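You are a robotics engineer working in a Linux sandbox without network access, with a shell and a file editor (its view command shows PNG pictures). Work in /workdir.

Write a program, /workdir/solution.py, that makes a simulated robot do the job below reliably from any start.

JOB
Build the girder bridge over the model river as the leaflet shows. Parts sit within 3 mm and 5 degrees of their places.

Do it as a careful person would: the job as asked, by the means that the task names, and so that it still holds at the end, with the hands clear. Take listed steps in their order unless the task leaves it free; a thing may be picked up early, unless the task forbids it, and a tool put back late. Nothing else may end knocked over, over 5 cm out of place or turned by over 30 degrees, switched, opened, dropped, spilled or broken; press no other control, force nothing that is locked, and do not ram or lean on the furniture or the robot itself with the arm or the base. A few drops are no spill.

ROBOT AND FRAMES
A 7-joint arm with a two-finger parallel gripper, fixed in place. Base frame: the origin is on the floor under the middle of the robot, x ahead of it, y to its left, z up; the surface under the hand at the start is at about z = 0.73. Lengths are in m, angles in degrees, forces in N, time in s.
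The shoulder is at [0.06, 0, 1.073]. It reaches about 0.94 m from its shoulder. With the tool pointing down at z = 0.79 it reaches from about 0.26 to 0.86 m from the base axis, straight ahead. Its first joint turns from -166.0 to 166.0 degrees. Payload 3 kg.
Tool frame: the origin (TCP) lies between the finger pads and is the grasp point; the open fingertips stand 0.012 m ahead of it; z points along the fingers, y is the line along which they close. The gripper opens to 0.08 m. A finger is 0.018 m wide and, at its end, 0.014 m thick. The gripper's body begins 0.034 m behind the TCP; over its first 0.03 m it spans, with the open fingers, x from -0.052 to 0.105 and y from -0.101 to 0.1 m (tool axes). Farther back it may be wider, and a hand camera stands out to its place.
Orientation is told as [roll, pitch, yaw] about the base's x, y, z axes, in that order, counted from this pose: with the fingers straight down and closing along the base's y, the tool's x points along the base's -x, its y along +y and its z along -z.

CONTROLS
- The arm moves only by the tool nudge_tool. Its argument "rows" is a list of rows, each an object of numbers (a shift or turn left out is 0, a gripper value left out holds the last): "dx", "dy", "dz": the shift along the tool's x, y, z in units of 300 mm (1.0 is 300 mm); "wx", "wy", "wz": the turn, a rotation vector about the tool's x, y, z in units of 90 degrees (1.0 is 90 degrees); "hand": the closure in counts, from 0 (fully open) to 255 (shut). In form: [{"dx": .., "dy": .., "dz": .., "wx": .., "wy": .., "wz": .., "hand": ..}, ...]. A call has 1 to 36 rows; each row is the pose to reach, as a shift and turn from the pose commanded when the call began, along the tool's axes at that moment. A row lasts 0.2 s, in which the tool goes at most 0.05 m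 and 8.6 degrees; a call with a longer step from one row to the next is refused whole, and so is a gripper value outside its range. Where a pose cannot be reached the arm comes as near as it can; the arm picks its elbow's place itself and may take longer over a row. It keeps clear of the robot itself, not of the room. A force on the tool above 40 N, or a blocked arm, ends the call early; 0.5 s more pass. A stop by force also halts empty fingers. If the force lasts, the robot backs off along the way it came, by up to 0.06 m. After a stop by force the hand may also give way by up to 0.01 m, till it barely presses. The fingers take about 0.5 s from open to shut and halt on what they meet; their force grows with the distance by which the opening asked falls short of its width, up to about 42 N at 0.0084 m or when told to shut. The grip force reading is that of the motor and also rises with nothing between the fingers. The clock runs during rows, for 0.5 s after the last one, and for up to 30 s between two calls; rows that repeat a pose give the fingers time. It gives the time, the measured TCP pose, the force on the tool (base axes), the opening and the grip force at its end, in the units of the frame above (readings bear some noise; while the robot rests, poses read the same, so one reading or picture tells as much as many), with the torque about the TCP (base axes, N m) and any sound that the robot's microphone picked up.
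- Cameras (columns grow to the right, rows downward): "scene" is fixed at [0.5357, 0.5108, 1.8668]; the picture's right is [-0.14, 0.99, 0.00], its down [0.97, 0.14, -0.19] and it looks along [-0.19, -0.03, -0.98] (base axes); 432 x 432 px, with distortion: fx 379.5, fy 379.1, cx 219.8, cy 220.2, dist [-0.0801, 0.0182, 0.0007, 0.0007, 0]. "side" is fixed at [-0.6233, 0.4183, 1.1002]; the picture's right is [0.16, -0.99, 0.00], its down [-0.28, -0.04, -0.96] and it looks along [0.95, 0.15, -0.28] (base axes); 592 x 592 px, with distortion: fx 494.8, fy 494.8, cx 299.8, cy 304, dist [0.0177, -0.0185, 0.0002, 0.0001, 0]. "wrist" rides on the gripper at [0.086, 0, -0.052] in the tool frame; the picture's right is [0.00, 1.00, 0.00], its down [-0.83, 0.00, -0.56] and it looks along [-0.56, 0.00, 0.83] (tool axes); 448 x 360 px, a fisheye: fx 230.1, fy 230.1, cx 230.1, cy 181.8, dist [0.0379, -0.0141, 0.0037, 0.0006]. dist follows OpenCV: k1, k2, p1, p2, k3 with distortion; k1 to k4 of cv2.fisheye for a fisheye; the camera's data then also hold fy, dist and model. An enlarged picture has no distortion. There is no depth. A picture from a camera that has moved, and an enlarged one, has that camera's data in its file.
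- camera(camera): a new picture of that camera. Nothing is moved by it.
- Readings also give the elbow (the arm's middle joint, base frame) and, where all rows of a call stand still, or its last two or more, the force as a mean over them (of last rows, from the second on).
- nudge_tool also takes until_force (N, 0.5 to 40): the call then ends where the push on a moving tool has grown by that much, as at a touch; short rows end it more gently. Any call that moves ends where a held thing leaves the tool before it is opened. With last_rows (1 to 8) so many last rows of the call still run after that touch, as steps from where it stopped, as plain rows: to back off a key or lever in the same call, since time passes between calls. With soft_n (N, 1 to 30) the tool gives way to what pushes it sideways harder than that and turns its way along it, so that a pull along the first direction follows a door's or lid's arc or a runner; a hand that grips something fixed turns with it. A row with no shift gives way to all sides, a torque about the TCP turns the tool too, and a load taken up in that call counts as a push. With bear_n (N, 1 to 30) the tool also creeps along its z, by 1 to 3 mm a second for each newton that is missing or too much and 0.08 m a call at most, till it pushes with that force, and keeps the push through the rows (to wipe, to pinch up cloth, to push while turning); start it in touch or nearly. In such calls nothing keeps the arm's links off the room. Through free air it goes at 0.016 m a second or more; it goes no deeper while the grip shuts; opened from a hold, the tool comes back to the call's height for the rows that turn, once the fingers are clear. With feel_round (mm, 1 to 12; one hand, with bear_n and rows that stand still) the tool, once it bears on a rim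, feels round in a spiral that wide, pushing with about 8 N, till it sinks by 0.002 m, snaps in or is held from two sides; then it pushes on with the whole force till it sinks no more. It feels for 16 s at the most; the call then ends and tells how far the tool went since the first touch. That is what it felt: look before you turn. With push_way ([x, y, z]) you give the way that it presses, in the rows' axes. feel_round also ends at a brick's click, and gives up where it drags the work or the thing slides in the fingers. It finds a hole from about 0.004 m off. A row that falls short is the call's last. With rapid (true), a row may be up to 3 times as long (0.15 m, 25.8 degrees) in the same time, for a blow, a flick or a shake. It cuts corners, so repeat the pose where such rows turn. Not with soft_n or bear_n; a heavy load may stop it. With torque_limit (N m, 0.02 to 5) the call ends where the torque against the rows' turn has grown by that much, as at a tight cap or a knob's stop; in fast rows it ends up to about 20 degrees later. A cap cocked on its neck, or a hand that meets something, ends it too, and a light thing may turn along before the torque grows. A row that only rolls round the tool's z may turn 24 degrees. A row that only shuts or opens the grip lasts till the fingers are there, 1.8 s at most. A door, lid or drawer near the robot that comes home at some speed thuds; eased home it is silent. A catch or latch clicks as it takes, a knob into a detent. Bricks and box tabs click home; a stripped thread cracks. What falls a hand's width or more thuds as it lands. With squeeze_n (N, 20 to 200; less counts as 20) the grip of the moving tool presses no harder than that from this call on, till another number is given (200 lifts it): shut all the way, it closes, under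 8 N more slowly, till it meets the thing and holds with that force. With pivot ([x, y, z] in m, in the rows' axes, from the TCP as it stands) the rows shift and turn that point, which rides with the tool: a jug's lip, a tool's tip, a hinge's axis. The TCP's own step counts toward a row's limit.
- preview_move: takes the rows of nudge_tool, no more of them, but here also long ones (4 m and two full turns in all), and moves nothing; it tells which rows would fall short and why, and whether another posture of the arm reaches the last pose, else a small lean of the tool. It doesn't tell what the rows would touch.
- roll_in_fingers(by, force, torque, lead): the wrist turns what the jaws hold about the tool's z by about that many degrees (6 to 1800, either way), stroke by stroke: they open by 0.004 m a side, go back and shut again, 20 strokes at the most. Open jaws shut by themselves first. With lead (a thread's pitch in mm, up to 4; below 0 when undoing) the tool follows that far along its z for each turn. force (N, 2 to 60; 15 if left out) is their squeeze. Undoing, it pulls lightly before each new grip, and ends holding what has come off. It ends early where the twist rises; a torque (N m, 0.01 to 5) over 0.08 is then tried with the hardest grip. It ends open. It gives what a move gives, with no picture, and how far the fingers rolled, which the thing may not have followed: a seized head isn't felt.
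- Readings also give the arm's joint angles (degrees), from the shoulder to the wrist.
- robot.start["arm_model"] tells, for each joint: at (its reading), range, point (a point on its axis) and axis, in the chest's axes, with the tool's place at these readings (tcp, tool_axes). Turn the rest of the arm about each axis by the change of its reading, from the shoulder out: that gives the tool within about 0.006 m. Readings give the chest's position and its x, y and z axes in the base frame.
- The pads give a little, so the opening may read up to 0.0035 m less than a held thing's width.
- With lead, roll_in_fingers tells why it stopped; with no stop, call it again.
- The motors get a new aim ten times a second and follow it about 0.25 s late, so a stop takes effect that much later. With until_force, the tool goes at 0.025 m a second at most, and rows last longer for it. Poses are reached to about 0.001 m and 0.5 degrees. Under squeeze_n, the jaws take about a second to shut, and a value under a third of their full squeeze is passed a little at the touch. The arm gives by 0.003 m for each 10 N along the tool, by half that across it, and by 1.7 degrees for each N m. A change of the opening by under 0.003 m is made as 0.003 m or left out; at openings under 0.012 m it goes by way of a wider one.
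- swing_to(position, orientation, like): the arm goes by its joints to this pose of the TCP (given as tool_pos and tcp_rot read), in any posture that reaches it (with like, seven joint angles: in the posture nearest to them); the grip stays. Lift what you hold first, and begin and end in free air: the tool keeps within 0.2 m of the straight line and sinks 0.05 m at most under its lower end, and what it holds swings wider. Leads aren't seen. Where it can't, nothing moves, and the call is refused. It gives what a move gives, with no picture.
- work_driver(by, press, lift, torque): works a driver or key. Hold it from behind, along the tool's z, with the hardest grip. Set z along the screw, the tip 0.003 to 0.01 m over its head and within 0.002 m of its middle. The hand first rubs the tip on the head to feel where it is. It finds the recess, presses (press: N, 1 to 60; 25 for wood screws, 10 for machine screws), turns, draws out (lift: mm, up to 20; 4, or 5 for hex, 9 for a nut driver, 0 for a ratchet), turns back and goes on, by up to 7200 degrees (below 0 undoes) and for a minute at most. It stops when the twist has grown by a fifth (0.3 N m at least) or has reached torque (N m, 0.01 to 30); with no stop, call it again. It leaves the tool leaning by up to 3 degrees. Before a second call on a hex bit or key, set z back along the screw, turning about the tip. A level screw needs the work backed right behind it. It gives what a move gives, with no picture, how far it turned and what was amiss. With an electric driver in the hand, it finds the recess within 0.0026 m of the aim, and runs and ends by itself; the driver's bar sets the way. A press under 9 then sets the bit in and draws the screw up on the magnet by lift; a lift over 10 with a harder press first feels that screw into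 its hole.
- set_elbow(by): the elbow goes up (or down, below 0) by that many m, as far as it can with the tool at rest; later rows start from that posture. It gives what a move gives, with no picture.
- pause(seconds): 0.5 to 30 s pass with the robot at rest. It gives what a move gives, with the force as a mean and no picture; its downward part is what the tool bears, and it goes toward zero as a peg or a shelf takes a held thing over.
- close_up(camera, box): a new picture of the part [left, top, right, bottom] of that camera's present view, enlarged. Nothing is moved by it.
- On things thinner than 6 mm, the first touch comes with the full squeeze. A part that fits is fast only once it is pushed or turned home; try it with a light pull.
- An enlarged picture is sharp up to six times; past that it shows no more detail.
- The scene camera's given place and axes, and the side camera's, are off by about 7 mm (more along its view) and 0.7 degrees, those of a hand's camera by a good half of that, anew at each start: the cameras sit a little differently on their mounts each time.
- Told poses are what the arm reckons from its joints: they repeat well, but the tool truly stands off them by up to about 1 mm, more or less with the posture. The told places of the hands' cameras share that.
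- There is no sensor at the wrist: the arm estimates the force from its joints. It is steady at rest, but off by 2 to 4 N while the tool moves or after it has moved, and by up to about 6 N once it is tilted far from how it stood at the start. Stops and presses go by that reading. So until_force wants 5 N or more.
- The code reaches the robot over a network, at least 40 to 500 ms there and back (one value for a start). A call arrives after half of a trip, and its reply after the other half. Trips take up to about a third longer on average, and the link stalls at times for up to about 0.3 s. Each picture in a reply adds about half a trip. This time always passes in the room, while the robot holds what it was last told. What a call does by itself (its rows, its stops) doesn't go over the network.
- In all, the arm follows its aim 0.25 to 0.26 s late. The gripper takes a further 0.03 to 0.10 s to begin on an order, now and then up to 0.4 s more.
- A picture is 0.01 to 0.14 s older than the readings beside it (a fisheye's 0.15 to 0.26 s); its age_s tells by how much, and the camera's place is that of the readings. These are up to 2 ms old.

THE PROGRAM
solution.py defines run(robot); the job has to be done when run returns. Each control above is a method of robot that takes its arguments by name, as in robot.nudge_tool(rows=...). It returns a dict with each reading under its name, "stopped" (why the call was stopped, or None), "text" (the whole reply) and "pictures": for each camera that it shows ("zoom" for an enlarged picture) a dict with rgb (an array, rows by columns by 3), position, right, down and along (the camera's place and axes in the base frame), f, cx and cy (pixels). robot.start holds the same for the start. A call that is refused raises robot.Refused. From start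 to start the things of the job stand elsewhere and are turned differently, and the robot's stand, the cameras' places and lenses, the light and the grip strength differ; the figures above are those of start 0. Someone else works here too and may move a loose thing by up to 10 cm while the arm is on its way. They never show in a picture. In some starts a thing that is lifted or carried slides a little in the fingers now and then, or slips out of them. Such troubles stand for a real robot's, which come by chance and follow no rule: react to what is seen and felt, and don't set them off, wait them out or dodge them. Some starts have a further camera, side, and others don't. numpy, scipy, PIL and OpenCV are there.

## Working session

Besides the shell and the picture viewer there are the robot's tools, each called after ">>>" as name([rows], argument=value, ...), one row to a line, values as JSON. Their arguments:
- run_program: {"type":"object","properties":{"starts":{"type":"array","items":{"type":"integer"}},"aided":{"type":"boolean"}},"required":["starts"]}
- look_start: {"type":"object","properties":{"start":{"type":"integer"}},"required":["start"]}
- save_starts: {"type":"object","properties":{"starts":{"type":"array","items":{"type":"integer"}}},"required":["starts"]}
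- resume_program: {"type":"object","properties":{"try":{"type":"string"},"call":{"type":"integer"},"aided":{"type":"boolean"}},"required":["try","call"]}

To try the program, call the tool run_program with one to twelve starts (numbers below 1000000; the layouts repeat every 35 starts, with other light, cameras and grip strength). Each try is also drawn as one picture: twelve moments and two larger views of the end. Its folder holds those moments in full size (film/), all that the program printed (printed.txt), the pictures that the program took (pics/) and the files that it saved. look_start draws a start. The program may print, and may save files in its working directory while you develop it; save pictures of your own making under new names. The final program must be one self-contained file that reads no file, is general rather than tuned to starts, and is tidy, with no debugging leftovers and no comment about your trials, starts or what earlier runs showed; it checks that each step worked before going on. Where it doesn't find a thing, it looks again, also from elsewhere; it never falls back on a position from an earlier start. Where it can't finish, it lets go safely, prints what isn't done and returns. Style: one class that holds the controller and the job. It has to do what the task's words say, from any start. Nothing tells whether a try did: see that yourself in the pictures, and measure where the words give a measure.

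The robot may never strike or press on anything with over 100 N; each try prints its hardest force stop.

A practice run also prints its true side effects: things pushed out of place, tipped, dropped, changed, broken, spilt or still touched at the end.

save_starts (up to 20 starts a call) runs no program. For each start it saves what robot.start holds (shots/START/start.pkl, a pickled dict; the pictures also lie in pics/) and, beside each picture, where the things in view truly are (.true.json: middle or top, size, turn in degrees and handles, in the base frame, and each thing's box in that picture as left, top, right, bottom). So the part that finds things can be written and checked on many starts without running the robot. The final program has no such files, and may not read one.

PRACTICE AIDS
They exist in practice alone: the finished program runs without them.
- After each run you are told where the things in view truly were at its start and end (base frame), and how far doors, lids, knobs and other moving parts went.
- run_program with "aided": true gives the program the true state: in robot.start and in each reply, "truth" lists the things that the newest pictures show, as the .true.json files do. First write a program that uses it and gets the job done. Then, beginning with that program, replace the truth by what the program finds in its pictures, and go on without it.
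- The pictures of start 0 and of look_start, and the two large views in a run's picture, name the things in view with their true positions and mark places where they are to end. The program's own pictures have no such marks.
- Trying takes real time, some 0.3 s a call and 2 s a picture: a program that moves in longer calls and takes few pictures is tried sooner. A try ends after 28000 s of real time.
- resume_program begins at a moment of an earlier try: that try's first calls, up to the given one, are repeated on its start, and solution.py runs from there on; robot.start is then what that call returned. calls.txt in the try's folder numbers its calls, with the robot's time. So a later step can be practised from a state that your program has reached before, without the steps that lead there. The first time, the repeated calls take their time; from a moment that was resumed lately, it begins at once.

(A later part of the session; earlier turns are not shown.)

View /workdir/tmp/a.png

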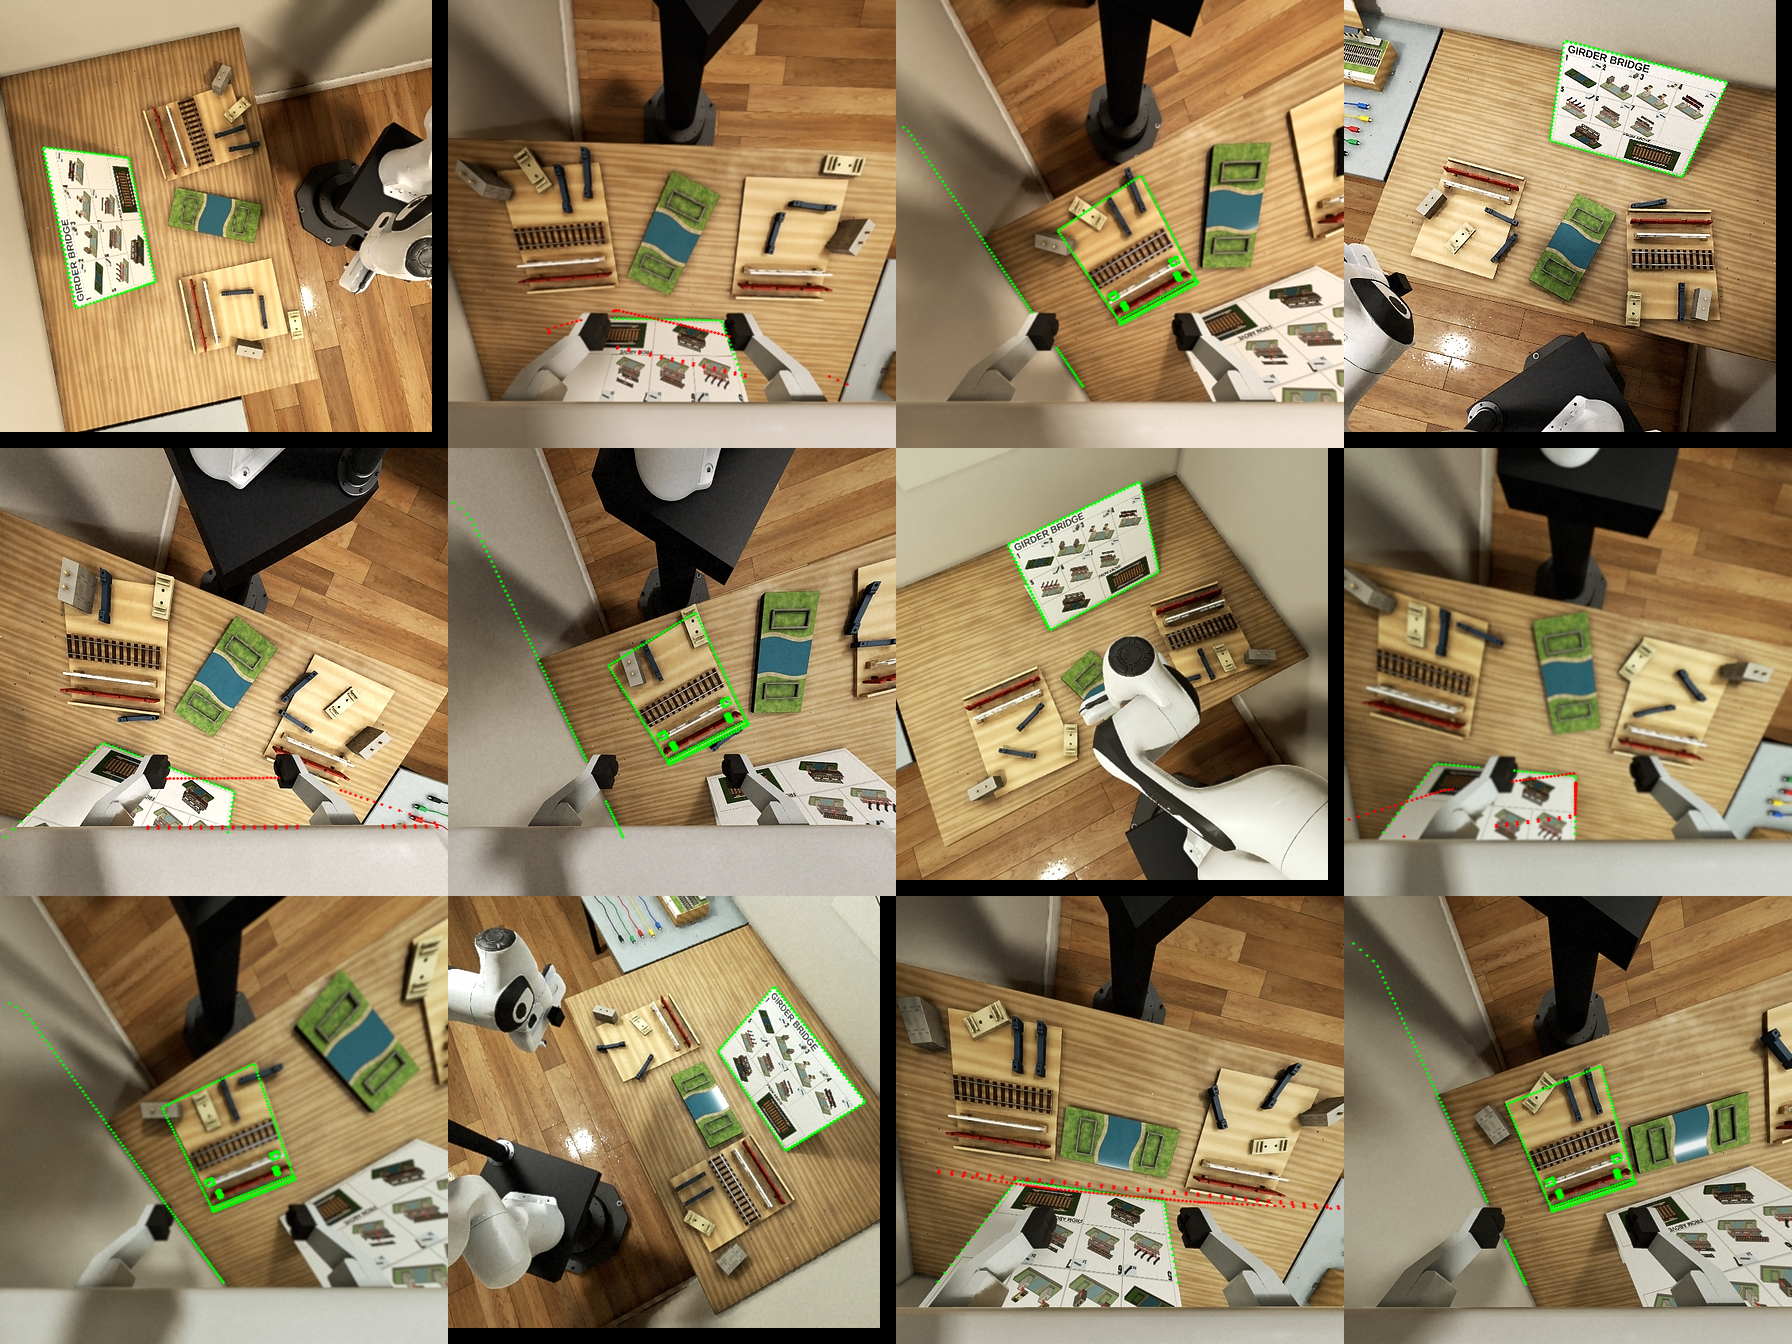

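```bash
cd /workdir && ls && cat src/a_head.py src/b_shapes.py
```

```text
__pycache__
dev
pics
runs
shots
solution.py
src
start0
tmp
"""Builds the girder bridge: piers, caps, girders, cross beams, track and railings.

Every thing is known by its shape. The wrist camera finds it by fitting the shape's
edges to pictures; the same shapes keep the hand clear of what stands around.
Lengths are in mm and angles in degrees, except where the robot is spoken to.
"""
from itertools import product
from types import SimpleNamespace as Record

import cv2
import numpy as np
from scipy.spatial.transform import Rotation

TABLE = 730.0
SHOULDER = np.array([60.0, 0.0, 1073.0])
X, Y, Z = np.eye(3)


# ---------------------------------------------------------------- poses

def frame(place=(0, 0, 0), axes=np.eye(3)):
    pose = np.eye(4)
    pose[:3, :3], pose[:3, 3] = axes, place
    return pose


def shift(x=0.0, y=0.0, z=0.0):
    return frame((x, y, z))


def turn(axis, degrees=1.0):
    vector = np.multiply(axis, degrees, dtype=float)
    return frame(axes=Rotation.from_rotvec(vector, degrees=True).as_matrix())


def inv(pose):
    return np.linalg.inv(pose)


def apply(pose, points):
    return points @ pose[:3, :3].T + pose[:3, 3]


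def step_of(pose):
    """The shift and the rotation vector that make up a pose."""
    return np.r_[pose[:3, 3], Rotation.from_matrix(pose[:3, :3]).as_rotvec(degrees=True)]


def pose_of(step):
    return frame(step[:3]) @ turn(step[3:])


def gap(first, second):
    """The distance and the angle between two poses."""
    step = step_of(inv(first) @ second)
    return np.linalg.norm(step[:3]), np.linalg.norm(step[3:])


def heading(vector):
    return np.degrees(np.arctan2(vector[1], vector[0]))


def wrap(degrees):
    return (degrees + 180) % 360 - 180


def unit(vectors):
    return vectors / (np.linalg.norm(vectors, axis=-1, keepdims=True) + 1e-12)


# ---------------------------------------------------------------- shapes

def block(x, y, z, chamfer=0.0, skin=True):
    """A box. A single number spans both sides; the chamfer is on top, or below if negative."""
    spans = [(-s, s) if np.isscalar(s) else s for s in (x, y, z)]
    low, high = np.array(spans, float).T
    return Record(low=low, high=high, chamfer=chamfer, skin=skin)


def mirrored(*blocks):
    """The blocks with their mirror images in x and y."""
    found = {}
    for b, sx, sy in product(blocks, (1, -1), (1, -1)):
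        ends = np.sort([b.low * (sx, sy, 1), b.high * (sx, sy, 1)], axis=0)
        found[tuple(ends.flat)] = block(*ends.T, b.chamfer, b.skin)
    return list(found.values())


def planes_of(b):
    """Rows (n, d) such that n.p <= d inside the block."""
    up, end = (1, b.high[2]) if b.chamfer >= 0 else (-1, -b.low[2])
    rows = [np.r_[s * axis, max(s * axis @ b.low, s * axis @ b.high)]
            for axis, s in product((X, Y, Z), (1, -1))]
    rows += [(row + (0, 0, up, end - abs(b.chamfer))) / 2 ** 0.5 for row in rows[:4]]
    return np.array(rows)


def edges_of(b):
    cut = abs(b.chamfer)
    levels = [(b.low[2], 0), (b.high[2], 0)]
    if b.chamfer > 0:
        levels[1:] = [(b.high[2] - cut, 0), (b.high[2], cut)]
    elif b.chamfer < 0:
        levels[:1] = [(b.low[2], cut), (b.low[2] + cut, 0)]
    rings = []
    for z, inset in levels:
        (x0, y0), (x1, y1) = b.low[:2] + inset, b.high[:2] - inset
        rings.append(np.array([(x0, y0, z), (x1, y0, z), (x1, y1, z), (x0, y1, z)]))
    edges = [pair for ring in rings for pair in zip(ring, np.roll(ring, 1, axis=0))]
    return edges + [pair for lower, upper in zip(rings, rings[1:]) for pair in zip(lower, upper)]


def inside(planes, points):
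    return (points @ planes[..., :3].transpose(0, 2, 1) <= planes[:, None, :, 3]).all(2).any(0)


def make_solid(blocks):
    """A union of blocks, as far as it hides other things or stands in the way."""
    lows, highs = np.array([b.low for b in blocks]), np.array([b.high for b in blocks])
    low, high = lows.min(0), highs.max(0)
    return Record(lows=lows, highs=highs, low=low, high=high, middle=(low + high) / 2,
                  corners=np.array(list(product(*zip(low, high)))),
                  planes=np.array([planes_of(b) for b in blocks]))


def edge_points(blocks, planes, spacing, holes):
    """Points on the creases of a union of blocks and on the rims of its holes, with their directions."""
    points, ways = [], []
    for start, end in (edge for b in blocks for edge in edges_of(b)):
        length = np.linalg.norm(end - start)
        count = int(np.ceil(length / spacing)) if length > 3 else 0
        points += [start + (end - start) * (k + 0.5) / count for k in range(count)]
        ways += [(end - start) / length] * count
    points, first = np.unique(np.round(points, 3), axis=0, return_index=True)
    ways = np.array(ways)[first]
    across = unit(np.cross(ways, (0.3, 0.5, 0.7)))
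    filled = sum(inside(planes, points + 0.2 * (np.cos(a) * across + np.sin(a) * np.cross(ways, across)))
                 for a in np.arange(24) * np.pi / 12)
    crease = (abs(filled - 12) > 1) & (filled < 23)
    points, ways = list(points[crease]), list(ways[crease])
    for (x, z, radius), side, angle in product(holes, (1, -1), np.arange(12) * np.pi / 6):
        points.append((side * x + radius * np.cos(angle), radius * np.sin(angle), z))
        ways.append((-np.sin(angle), np.cos(angle), 0))
    return np.array(points), np.array(ways)


def skin_points(blocks, planes, spacing):
    """Points on the bare faces of the blocks that carry the thing's colour, with their normals."""
    points, normals = [], []
    for b, axis, side in product([b for b in blocks if b.skin], range(3), (0, 1)):
        counts = np.ceil((b.high - b.low) / spacing).astype(int)
        for share in product(*[[side] if k == axis else (np.arange(n) + 0.5) / n for k, n in enumerate(counts)]):
            points.append(b.low + (b.high - b.low) * share)
            normals.append(np.eye(3)[axis] * (2 * side - 1))
    points, normals = np.array(points), np.array(normals)
    bare = ~inside(planes, points + 0.2 * normals)
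    return points[bare], normals[bare]


def make_shape(name, blocks, tint, spacing=3.0, holes=()):
    """A solid that can also be recognised: by its edges and by its tint."""
    shape = make_solid(blocks)
    shape.name, shape.tint = name, tint
    shape.points, shape.ways = edge_points(blocks, shape.planes, spacing, holes)
    shape.skin, shape.normals = skin_points(blocks, shape.planes, 4 * spacing)
    return shape


def assembly(things):
    """One shape for the edges of several (shape, pose) pairs that stand square to each other."""
    whole = Record(name='bridge', middle=np.zeros(3), low=np.full(3, -200), high=np.full(3, 200))
    whole.points = np.vstack([apply(pose, shape.points) for shape, pose in things])
    whole.ways = np.vstack([shape.ways @ pose[:3, :3].T for shape, pose in things])
    whole.planes = np.vstack([shape.planes * (1, 1, 1, -1) @ inv(pose) * (1, 1, 1, -1) for shape, pose in things])
    return whole


# A tint holds the ranges of log(red / green), log(blue / green) and log(green), less those of wood.
GREEN = (-1.0, -0.25), (-1.5, 0.0), (-1.5, 1.5)
RED = (0.4, 2.0), (-0.2, 0.4), (-2.0, 0.5)
BLUE = (-0.6, -0.26), (0.36, 0.9), (-1.8, 0.2)
GREY = (-0.28, -0.11), (0.18, 0.45), (-0.6, 2.0)
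CREAM = (-0.2, -0.09), (0.0, 0.2), (-0.4, 2.0)
WOOD = (-0.08, 0.15), (-0.25, 0.12), (-1.0, 1.0)
DARK = (-0.1, 0.3), (-0.1, 0.35), (-3.0, -0.6)

# Each part lies along its x, is gripped across its y and has its lowest point at z = 0.
BASE = make_shape('base', mirrored(
    block((60, 145), 65, (0, 15)), block(60, 65, (0, 15), skin=False),
    block((63.5, 68.5), 45.5, (15, 24), 1.8, False), block((101.5, 106.5), 45.5, (15, 24), 1.8, False),
    block((63.5, 106.5), (40.5, 45.5), (15, 24), 1.8, False)), GREEN, 6)
PIER = make_shape('pier', mirrored(
    block(40, 16, (0, 46)), block((10.2, 15.8), 2.8, (46, 55), skin=False)), GREY)
CAP = make_shape('cap', mirrored(
    block(45, 19, (0, 10)), block((22.5, 26.5), 14, (10, 17), 1.3), block((33.5, 37.5), 14, (10, 17), 1.3)),
    CREAM, holes=[(13, 10, 3.4)])
GIRDER = make_shape('girder', mirrored(
    block(115, 3, (6, 30)), block((104.5, 114), 3, (0, 6), -2), block(25.5, 3, (30, 38), 1.4),
    block((38.5, 89.5), 3, (30, 38), 1.4), block((102.5, 115), 3, (30, 38), 1.4)), RED)
BEAM = make_shape('cross beam', mirrored(
    block(26.5, 6, (0, 5)), block(36, 6, (5, 14)), block((33.5, 36), 6, (0, 5)),
    block((29.5, 36), 6, (14, 20), 1.3), block((36, 52), 6, (0, 20))), BLUE, holes=[(45, 20, 2.8)])
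TRACK = make_shape('track', mirrored(
    block(115, 29, (5, 9), skin=False), block((102.5, 111.5), 22, (0, 5), -2, False),
    block(115, (16, 18), (12, 17.5), skin=False),
    *[block((x - 4.5, x + 4.5), 27, (9, 12)) for x in range(0, 109, 18)]), DARK, 6)
RAILING = make_shape('railing', mirrored(
    block((94, 98), 2, (0, 10)), block(102, 3, (10, 16)), block(102, 2.5, (34, 38)), block(22, 2.5, (16, 34)),
    block((22, 98), 1.2, (24, 26.4)), *[block((x - 2, x + 2), 2, (16, 34)) for x in (48, 74, 100)]), GREY)
BOARD = make_shape('board', [
    block(125, 155, (0, 8)), block(121, (149, 155), (8, 26)),
    *[block((x - 10, x + 10), (66, 82), (8, 19)) for x in (-96, 96)],
    *[block((x - 5, x + 5), (y - 3, y + 3), (8, 22)) for x in (-85, 85) for y in (109.5, 122.5)]], WOOD, 8)
LEAFLET = make_shape('leaflet', [block(210, (0, 297), (-2, 0))], GREY, 12)
LEAFLET_LEAN = turn(X, 63)
WALL = make_solid([block(2000, (0, 500), (0, 2000))])
TABLE_TOP = make_solid([block(2000, 2000, (-500, 0))])
```

```bash
cd /workdir && cat src/c_vision.py
```

```text
# ---------------------------------------------------------------- seeing

OPPONENT = np.array([[0.33, 0.34, 0.33], [1.2, -1.2, 0], [0.5, 0.5, -1.0]], np.float32)


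def make_view(picture, mount=np.eye(4)):
    """A pinhole picture with its camera (corrected by 'mount'), its colour slopes and its tints."""
    axes = Rotation.from_matrix(np.array([picture[k] for k in ('right', 'down', 'along')]).T).as_matrix()
    told = frame(np.multiply(picture['position'], 1000), axes)
    rgb = picture['rgb'].astype(np.float32)
    fine, soft = (cv2.GaussianBlur(rgb, (0, 0), sigma) for sigma in (0.7, 2.0))
    red, green, blue = np.log(fine + 8).transpose(2, 0, 1)
    tints = np.dstack([red - green, blue - green, green])
    wood = tints[(red - green > 0.05) & (red - green < 0.5) & (blue - green < -0.22)]
    tints -= np.median(wood, axis=0) if len(wood) > 2000 else (0.18, -0.36, 4.8)
    return Record(told=told, camera=told @ mount, f=picture['f'], centre=np.array([picture['cx'], picture['cy']]),
                  size=len(rgb), light=soft + 14, tints=tints, hand=[], maps={},
                  du=cv2.Sobel(fine, -1, 1, 0) / 8, dv=cv2.Sobel(fine, -1, 0, 1) / 8)


def project(view, points):
    """Pixels and depths of points given in the base frame."""
    local = (points - view.camera[:3, 3]) @ view.camera[:3, :3]
    depth = np.maximum(local[..., 2], 1.0)
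    return local[..., :2] / depth[..., None] * view.f + view.centre, depth


def sample(image, pixels):
    grid = pixels.reshape(len(pixels), -1, 2).astype(np.float32)
    values = cv2.remap(image, grid, None, cv2.INTER_LINEAR, borderMode=cv2.BORDER_CONSTANT)
    return values.reshape(pixels.shape[:-1] + image.shape[2:])


def hidden(points, eye, things):
    """Which points lie behind one of the things, (shape, pose) pairs, as seen from the eye."""
    covered = np.zeros(len(points), bool)
    for shape, pose in things:
        local, source = apply(inv(pose), points), apply(inv(pose), eye)
        rays = unit(local - source)
        to_middle = shape.middle - source
        aside = np.linalg.norm(np.cross(rays, to_middle), axis=1)
        near = np.flatnonzero(~covered & (aside < np.linalg.norm(shape.high - shape.middle)))
        normals, bounds = shape.planes[..., :3].reshape(-1, 3), shape.planes[..., 3].ravel() - 0.08
        rate = normals @ (source - local[near]).T + 1e-9
        reach = ((bounds[:, None] - normals @ local[near].T) / rate).reshape(len(shape.planes), 10, -1)
        entering = rate.reshape(reach.shape) < 0
        enter, leave = np.where(entering, reach, 0).max(1), np.where(entering, 1, reach).min(1)
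        covered[near] = (enter < leave).any(0)
    return covered


def in_sight(view, points, things):
    pixels, depth = project(view, points)
    seen = (depth > 20) & (pixels > 3).all(1) & (pixels < view.size - 4).all(1)
    seen[seen] = ~hidden(points[seen], view.camera[:3, 3], things + view.hand)
    return seen


def likeness(tints, tint):
    """1 where the colour lies in the tint's range, fading to 0 outside it."""
    low, high = np.array(tint, np.float32).T
    outside = np.maximum(np.maximum(low - tints, tints - high), 0)
    return np.exp(-(outside ** 2).sum(-1) / 0.05 ** 2)


def evidence(contrast):
    return contrast ** 2 / (contrast ** 2 + 0.05 ** 2)


def find_edges(view, pixels, normals, spread):
    """Looks along the normals for edges; gives the likely offset to one, and the belief in it."""
    pitch = 0.5 if spread < 3 else 1.0
    count = int((2.5 * spread + 1) / pitch) + 1
    offsets = np.arange(-count, count + 1) * pitch
    lines = pixels[:, None] + offsets[:, None] * normals[:, None]
    du, dv, light = (sample(image, lines) for image in (view.du, view.dv, view.light))
    nu, nv = normals.T[..., None, None].astype(np.float32)
    across, along = du * nu + dv * nv, dv * nu - du * nv
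    height = np.linalg.norm(across @ OPPONENT.T, axis=2)
    before, here, after = height[:, :-2], height[:, 1:-1], height[:, 2:]
    peak = (here > before) & (here >= after)
    place = offsets[1:-1] + peak * pitch * 0.5 * (before - after) / np.minimum(before + after - 2 * here, -1e-6)
    contrast = [np.linalg.norm(slope / (light + 1) @ OPPONENT.T, axis=2)[:, 1:-1] for slope in (across, along)]
    weight = peak * evidence(np.maximum(contrast[0] - contrast[1], 0)) * np.exp(-0.5 * (place / spread) ** 2)
    total = weight.sum(1)
    return (weight ** 2 * place).sum(1) / ((weight ** 2).sum(1) + 1e-9), np.minimum(total, weight.max(1))


def visible_edges(view, shape, pose, others):
    points, ways = apply(pose, shape.points), shape.ways @ pose[:3, :3].T
    sideways = np.linalg.norm(np.cross(ways, unit(points - view.camera[:3, 3])), axis=1) > 0.2
    return np.flatnonzero(sideways & in_sight(view, points, [(shape, pose), *others]))


def edge_equations(view, points, ways, about, spread):
    """Pixel offsets of edge points, their weights, and how they change with a step of the
    thing (along the axes of the pose 'about') and with a step of the camera."""
    pixels, depth = project(view, points)
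    normals = unit((project(view, points + 0.1 * ways)[0] - pixels) @ [[0, 1], [-1, 0]])
    width = np.clip(spread * view.f / np.median(depth), 1.0, 14.0)
    offsets, belief = find_edges(view, pixels, normals, width)
    lean = -((pixels - view.centre) * normals).sum(1, keepdims=True)
    slope = np.hstack([view.f * normals, lean]) / depth[:, None] @ view.camera[:3, :3].T
    rates = []
    for pose in (about, view.camera):
        twist = np.radians(np.cross(points - pose[:3, 3], slope))
        rates.append(np.hstack([slope @ pose[:3, :3], twist @ pose[:3, :3]]))
    return offsets, belief, width, np.hstack([rates[0], -rates[1]])


def fit(shape, pose, views, doubt, spread=3.0, axes=None, others=(), start=None, mount_doubt=None):
    """Moves a shape from 'start' until its edges lie on those of the pictures.

    'pose' is where it is expected and 'doubt' by how much that may be off (three shifts and
    three turns along 'axes', the base's if left out). 'spread' is how far off the start may
    be. With 'mount_doubt', the camera's place on the hand is corrected in the same fit.
    """
    about = frame(apply(pose, shape.middle)) if axes is None else axes
    mount = inv(views[0].told) @ views[0].camera
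    stiffness = np.r_[doubt, mount_doubt if mount_doubt else [1e-6] * 6] ** -2.0
    state = np.zeros(12)
    if start is not None:
        state[:6] = step_of(inv(about) @ start @ inv(pose) @ about)
    spreads = np.r_[np.geomspace(spread, 0.3, max(2, int(2.5 * np.log2(spread / 0.3)))), 0.3, 0.3]
    for turn_number, spread in enumerate(spreads):
        moved = about @ pose_of(state[:6])
        now = moved @ inv(about) @ pose
        if turn_number in (0, len(spreads) // 2):
            chosen = [visible_edges(view, shape, now, others) for view in views]
        matrix, vector, beliefs = np.diag(stiffness), -stiffness * state, [np.zeros(1)]
        for view, index in zip(views, chosen):
            if mount_doubt:
                view.camera = view.told @ mount @ pose_of(state[6:])
            if len(index):
                offsets, belief, width, rates = edge_equations(
                    view, apply(now, shape.points[index]), shape.ways[index] @ now[:3, :3].T,
                    frame(moved[:3, 3], about[:3, :3]), spread)
                weights = belief * min(1, 80 / len(index)) / (0.25 + 0.15 * width ** 2)
                matrix += rates.T * weights @ rates
                vector += rates.T @ (weights * offsets)
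                beliefs.append(belief)
        state += np.linalg.solve(matrix, vector)
    beliefs = np.concatenate(beliefs)
    return Record(shape=shape, pose=about @ pose_of(state[:6]) @ inv(about) @ pose, match=beliefs.mean(),
                  count=len(beliefs), strain=stiffness[:6] @ state[:6] ** 2, mount=mount @ pose_of(state[6:]))


def top_and_ring(shape, pose):
    """Points on the coloured faces that look up, and points in a ring just around them."""
    top = shape.skin[shape.normals @ pose[2, :3] > 0.4]
    up = (abs(pose[2, :3]) / (shape.high - shape.low)).argmax()
    shares = np.array([s for s in product(np.linspace(-1, 1, 5), repeat=3) if s[up] == 0 and max(np.abs(s)) == 1])
    ring = shape.middle + shares * (shape.high - shape.middle + 6)
    ring[:, up] = top[:, up].mean() if len(top) else 0
    return apply(pose, top), apply(pose, ring)


def colour_match(view, shape, pose, others=()):
    """How well the shape's tint shows on it and not around it."""
    means = []
    for points in top_and_ring(shape, pose):
        points = points[in_sight(view, points, [(shape, pose), *others])]
        means.append(likeness(sample(view.tints, project(view, points)[0]), shape.tint).mean() if len(points) else 0)
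    return means[0] - 0.6 * means[1]


def resting(shape, up, height):
    """The pose in which a shape lies on a level top with its axis 'up' upward, its middle over the origin."""
    axis = np.cross(up, Z)
    tipped = turn(axis, 90) if axis.any() else turn(X, 0 if up[2] > 0 else 180)
    corners = apply(tipped, shape.corners)
    return shift(*-corners.mean(0)[:2], height - corners[:, 2].min()) @ tipped


def plan_maps(view, grid, level):
    """The picture laid out on a level grid: edge evidence in eight directions, and the tints."""
    key = (level, grid.shape, *grid[0, 0], *grid[1, 1])
    if key not in view.maps:
        fine = cv2.resize(grid, None, fx=2, fy=2)
        pixels = project(view, np.dstack([fine, np.full(fine.shape[:2], level)]))[0].astype(np.float32)
        du, dv = (sample(slope / view.light @ OPPONENT.T, pixels) for slope in (view.du, view.dv))
        uu, uv, vv = ((a * b).sum(2) for a, b in ((du, du), (du, dv), (dv, dv)))
        east, north = (np.gradient(pixels, axis=k) for k in (1, 0))
        edges = []
        for angle in np.arange(8, dtype=np.float32) * np.pi / 8:
            u, v = unit(np.cos(angle) * east + np.sin(angle) * north).transpose(2, 0, 1)
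            along = u * u * uu + 2 * u * v * uv + v * v * vv
            contrast = np.maximum(np.sqrt(abs(uu + vv - along)) - np.sqrt(abs(along)), 0)
            edges.append(cv2.GaussianBlur(cv2.dilate(evidence(contrast), None), (0, 0), 1.0)[::2, ::2].copy())
        view.maps[key] = edges, sample(view.tints, pixels[::2, ::2])
    return view.maps[key]


def sweep(view, shape, rest, centre, reach, cell, count):
    """Tries a resting shape at every place and heading around a centre; gives the likeliest poses."""
    points, ways = apply(rest, shape.points), shape.ways @ rest[:3, :3].T
    seen = ~hidden(points, np.array([0, 0, TABLE + 500]), [(shape, rest)]) & (abs(ways[:, 2]) < 0.1)
    choose = np.random.default_rng(0).permutation
    index = choose(np.flatnonzero(seen))[:80]
    top, ring = top_and_ring(shape, rest)
    top = choose(top)[:24]
    points, angles = np.vstack([points[index], top, ring]), heading(ways[index].T)
    weights = np.r_[[1 / len(index)] * len(index), [0.8 / max(len(top), 1)] * len(top), [-0.4 / len(ring)] * len(ring)]
    levels = np.round(points[:, 2] / (5 * cell)) * 5 * cell
    radius = np.linalg.norm(points[:, :2], axis=1).max()
    margin, size = 50 * int(np.ceil(radius / cell / 50 + 0.02)), 2 * int(reach / cell) + 1
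    line = (np.arange(size + 2 * margin) - size // 2 - margin) * float(cell)
    grid = np.stack(np.meshgrid(centre[0] + line, centre[1] + line), axis=2)
    layers = {}
    for level in set(levels):
        edges, tints = plan_maps(view, grid, level)
        layers[level] = edges + [likeness(tints, shape.tint)]
    best, best_yaw = np.zeros((2, size, size), np.float32)
    for yaw in np.arange(0, 180 if abs(rest[2, 2]) > 0.99 and not shape.middle[1] else 360, 140 * cell / radius / 1.2):
        cells = np.round(apply(turn(Z, yaw), points)[:, :2] / cell).astype(int) + margin
        kinds = np.r_[np.round((angles + yaw) / 22.5).astype(int) % 8, [8] * (len(top) + len(ring))]
        total = np.zeros((size, size), np.float32)
        for (i, j), level, kind, weight in zip(cells, levels, kinds, weights):
            cv2.scaleAdd(layers[level][kind][j:j + size, i:i + size], weight, total, total)
        best_yaw[total > best] = yaw
        np.maximum(best, total, out=best)
    poses = []
    for _ in range(count):
        j, i = np.unravel_index(best.argmax(), best.shape)
        if best[j, i] > 0.6:
            poses.append(shift(*grid[j + margin, i + margin]) @ turn(Z, best_yaw[j, i]) @ rest)
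        cv2.circle(best, (int(i), int(j)), 5, 0, -1)
    return poses


def detect(view, shape, rests, centre, reach, cell=2.5, count=4, doubt=(10, 10, 4, 5, 5, 10), others=()):
    """Fits of the shape in a picture, each with a score, the best first."""
    found = []
    for pose in (p for rest in rests for p in sweep(view, shape, rest, centre, reach, cell, count)):
        result = max((fit(shape, pose, [view], doubt, k * cell, others=others) for k in (0.6, 1.6)),
                     key=lambda r: r.match)
        result.score = result.match * colour_match(view, shape, result.pose, others)
        found.append(result)
    return sorted(found, key=lambda r: -r.score)


def find_wall(view, board, side):
    """Where a wall meets the table beside a board (side: +1 or -1 along its x), or None."""
    best, wall = 0.6, None
    distances, along = np.arange(130, 600, 2.0), np.arange(-250, 151, 20.0)
    points = np.stack(np.broadcast_arrays(along[None] * -side, distances[:, None], 0.0), axis=2).reshape(-1, 3)
    for angle in range(-20, 21):
        axes = board @ turn(Z, angle - 90 * side)
        spots = apply(axes, points)
        seen = in_sight(view, spots, []).reshape(len(distances), -1)
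        tints = sample(view.tints, project(view, spots)[0][None])[0]
        grey = ((tints[:, 0] < -0.06) & (tints[:, 1] > 0.12)).reshape(seen.shape) & seen
        for k in range(5, len(distances) - 40):
            beyond = grey[k:k + 40].sum() / (seen[k:k + 40].sum() + 30)
            step = (grey[k:k + 4].sum() - grey[k - 4:k].sum()) / (seen[k:k + 4].sum() + 5)
            if beyond > 0.8 and step > best:
                best, wall = step, axes @ shift(0, distances[k] - 1, 0)
    return wall
```

```bash
cd /workdir && cat src/d_plan.py
```

```text
# ---------------------------------------------------------------- the hand and its room

TOOL_DOWN = np.diag([-1.0, 1.0, -1.0])
CAMERA = np.array([86.0, 0.0, -52.0])
FINGERTIP, PAD_HALF = 12.0, 9.0


def make_hand(opening, with_camera=True):
    """The hand in the tool's frame, with the clearance that each of its blocks should keep."""
    inner = opening / 2
    fingers = mirrored(block(PAD_HALF, (inner, inner + 14), (-6.5, FINGERTIP)),
                       block(10.5, (inner + 1, inner + 20), (-15, -6.5)),
                       block(10.5, (inner + 3, inner + 27), (-34, -15)))
    body = [block(21, 101, (-100, -34)), block((-54, -21), 30, (-86, -48))]
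    if with_camera:
        body += [block((76, 113), 13, (-88, -52)), block((21, 80), 13, (-105, -70)),
                 block(50, 100, (-150, -100)), block(62, 62, (-270, -150))]
    hand = make_solid(fingers + body)
    hand.margins = np.array([0.7] * 2 + [2.0] * 4 + [7.0] * len(body))
    return hand


def boxes_of(things):
    """Centres, axes and half sizes of the blocks of (solid, pose) pairs."""
    return (np.vstack([apply(pose, (solid.lows + solid.highs) / 2) for solid, pose in things]),
            np.array([pose[:3, :3] for solid, pose in things for _ in solid.lows]),
            np.vstack([(solid.highs - solid.lows) / 2 for solid, _ in things]))


def clearance(boxes, obstacles, enough=40.0):
    """For each box, its distance from the nearest obstacle (at least); negative where they overlap."""
    offsets = np.einsum('bki,abk->abi', obstacles[1], boxes[0][:, None] - obstacles[0])
    rough = np.linalg.norm(np.maximum(abs(offsets) - obstacles[2], 0), axis=2)
    a, b = np.nonzero(rough - np.linalg.norm(boxes[2], axis=1)[:, None] < enough)
    axes = np.einsum('nki,nkj->nij', obstacles[1][b], boxes[1][a])
    own = np.broadcast_to(np.eye(3), axes.shape)
    other = axes.transpose(0, 2, 1)
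    crossed = np.cross(own[:, :, None], other[:, None]).reshape(-1, 9, 3)
    ways = np.concatenate([own, other, unit(crossed + 1e-6)], axis=1)
    apart = (abs(ways @ offsets[a, b, :, None]) - abs(ways) @ obstacles[2][b, :, None]
             - abs(ways @ axes) @ boxes[2][a, :, None]).max((1, 2), initial=-np.inf)
    nearest = np.full(len(boxes[0]), enough)
    np.minimum.at(nearest, a, apart)
    return nearest


def room(hand, tools, obstacles):
    """How much more than its margins the hand keeps from the obstacles at these poses."""
    spare = clearance(boxes_of([(hand, tool) for tool in tools]), obstacles)
    return (spare.reshape(len(tools), -1) - hand.margins).min()


def overlap(first, second):
    return -clearance(boxes_of([first]), boxes_of([second])).min()


def posture(tool):
    """Splits a tool pose into its place, the wrist's twist against the arm, and the tool's lean."""
    rotation = Rotation.from_matrix(tool[:3, :3] @ TOOL_DOWN)
    yaw = 2 * heading(rotation.as_quat()[[3, 2]])
    lean = (Rotation.from_euler('z', -yaw, degrees=True) * rotation).as_rotvec(degrees=True)
    twist = wrap(heading(tool[:3, 3] - SHOULDER) - yaw + 45) - 45
    return np.r_[tool[:3, 3], twist, lean]


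def tool_at(values):
    """The inverse of posture()."""
    yaw = heading(values[:3] - SHOULDER) - values[3]
    return frame(values[:3]) @ turn(Z, yaw) @ turn(values[4:]) @ frame(axes=TOOL_DOWN)


def strain(tool):
    """A cost for nearing the limits of the arm; infinite beyond them."""
    flange = tool[:3, 3] - 210 * tool[:3, 2] - SHOULDER
    stretch = np.linalg.norm(flange - 88 * unit(np.cross(tool[:3, 2], np.cross(Z, flange))))
    radius = np.linalg.norm(flange[:2])
    twist = abs(posture(tool)[3] + 45)
    if stretch > 710 or radius < 170 or twist > 150 or tool[2, 2] > -0.45:
        return np.inf
    return max(stretch - 685, 0) / 12 + max(280 - radius, 0) / 40 + max(twist - 110, 0) / 25


def blend(start, end, least=1, most_shift=45.0, most_turn=8.0):
    """Poses from one tool pose to another, the wrist turning the way its joint allows."""
    first, last = posture(start), posture(end)
    count = least
    while True:
        poses = [tool_at(first + (last - first) * k / count) for k in range(count + 1)]
        excess = np.max([np.divide(gap(a, b), (most_shift, most_turn)) for a, b in zip(poses, poses[1:])])
        if excess <= 1:
            return poses[1:]
        count = max(count + 1, int(count * excess))


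def rows_of(start, poses):
    steps = [step_of(inv(start) @ pose) / ((300,) * 3 + (90,) * 3) for pose in poses]
    return [dict(zip(('dx', 'dy', 'dz', 'wx', 'wy', 'wz'), step.tolist())) for step in steps]


def raised(tool, height):
    """The tool pose that much higher, with the pads staying in their planes."""
    way = Z - tool[2, 1] * tool[:3, 1]
    return frame(way * height / way[2]) @ tool


def up_axis(pose):
    """The axis of a thing, with its sign, that points most nearly up."""
    k = abs(pose[2, :3]).argmax()
    return np.eye(3)[k] * np.sign(pose[2, k])


def grasps(shape, up):
    """Ways to grip a part that lies with 'up' upward, as tool poses in its frame, the best first."""
    closing = Y if up[2] else Z
    favourite = 14 if shape is RAILING else 0
    options = []
    for way, offset in product((1, -1), range(-98, 99, 14)):
        along = np.cross(way * closing, -up)
        near = (shape.lows[:, 0] < offset * along[0] + PAD_HALF) & (shape.highs[:, 0] > offset * along[0] - PAD_HALF)
        if abs(offset) > shape.high[0] - PAD_HALF:
            continue
        lows, highs = shape.lows[near], shape.highs[near]
        low, high = (lows @ closing).min(), (highs @ closing).max()
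        touched = (lows @ closing < low + 0.6) | (highs @ closing > high - 0.6)
        heights = np.r_[lows[touched] @ up, highs[touched] @ up]
        depth = 4.8 if shape is TRACK and up[2] else min(np.ptp(heights) - 1.5, 20)
        for pitch, short, roll in product((0, 10, 20, 30, 35, 40, 45, 50, 55, 60), (0, 2.5, 5, 7.5), (0, 5, -5, 10, -10)):
            for sign in (1, -1)[:1 + (pitch > 0)]:
                if depth - short < 2.9:
                    continue
                drop = FINGERTIP * np.cos(np.radians(pitch)) + PAD_HALF * np.sin(np.radians(pitch))
                place = offset * along + closing * (low + high) / 2 + up * (heights.max() - depth + short + drop)
                cost = (abs(offset - favourite) / 35 + pitch / (2 * min(depth, 15)) * (1 if sign > 0 else 1.4)
                        + 6 * short / depth + abs(roll) / 4)
                options.append((cost, high - low, place, np.array([along, way * closing, -up]).T, sign * pitch, roll))
    for cost, width, place, axes, pitch, roll in sorted(options, key=lambda option: option[0]):
        yield Record(cost=cost, width=width, pose=frame(place, axes) @ turn(Y, pitch) @ turn(X, roll))
```

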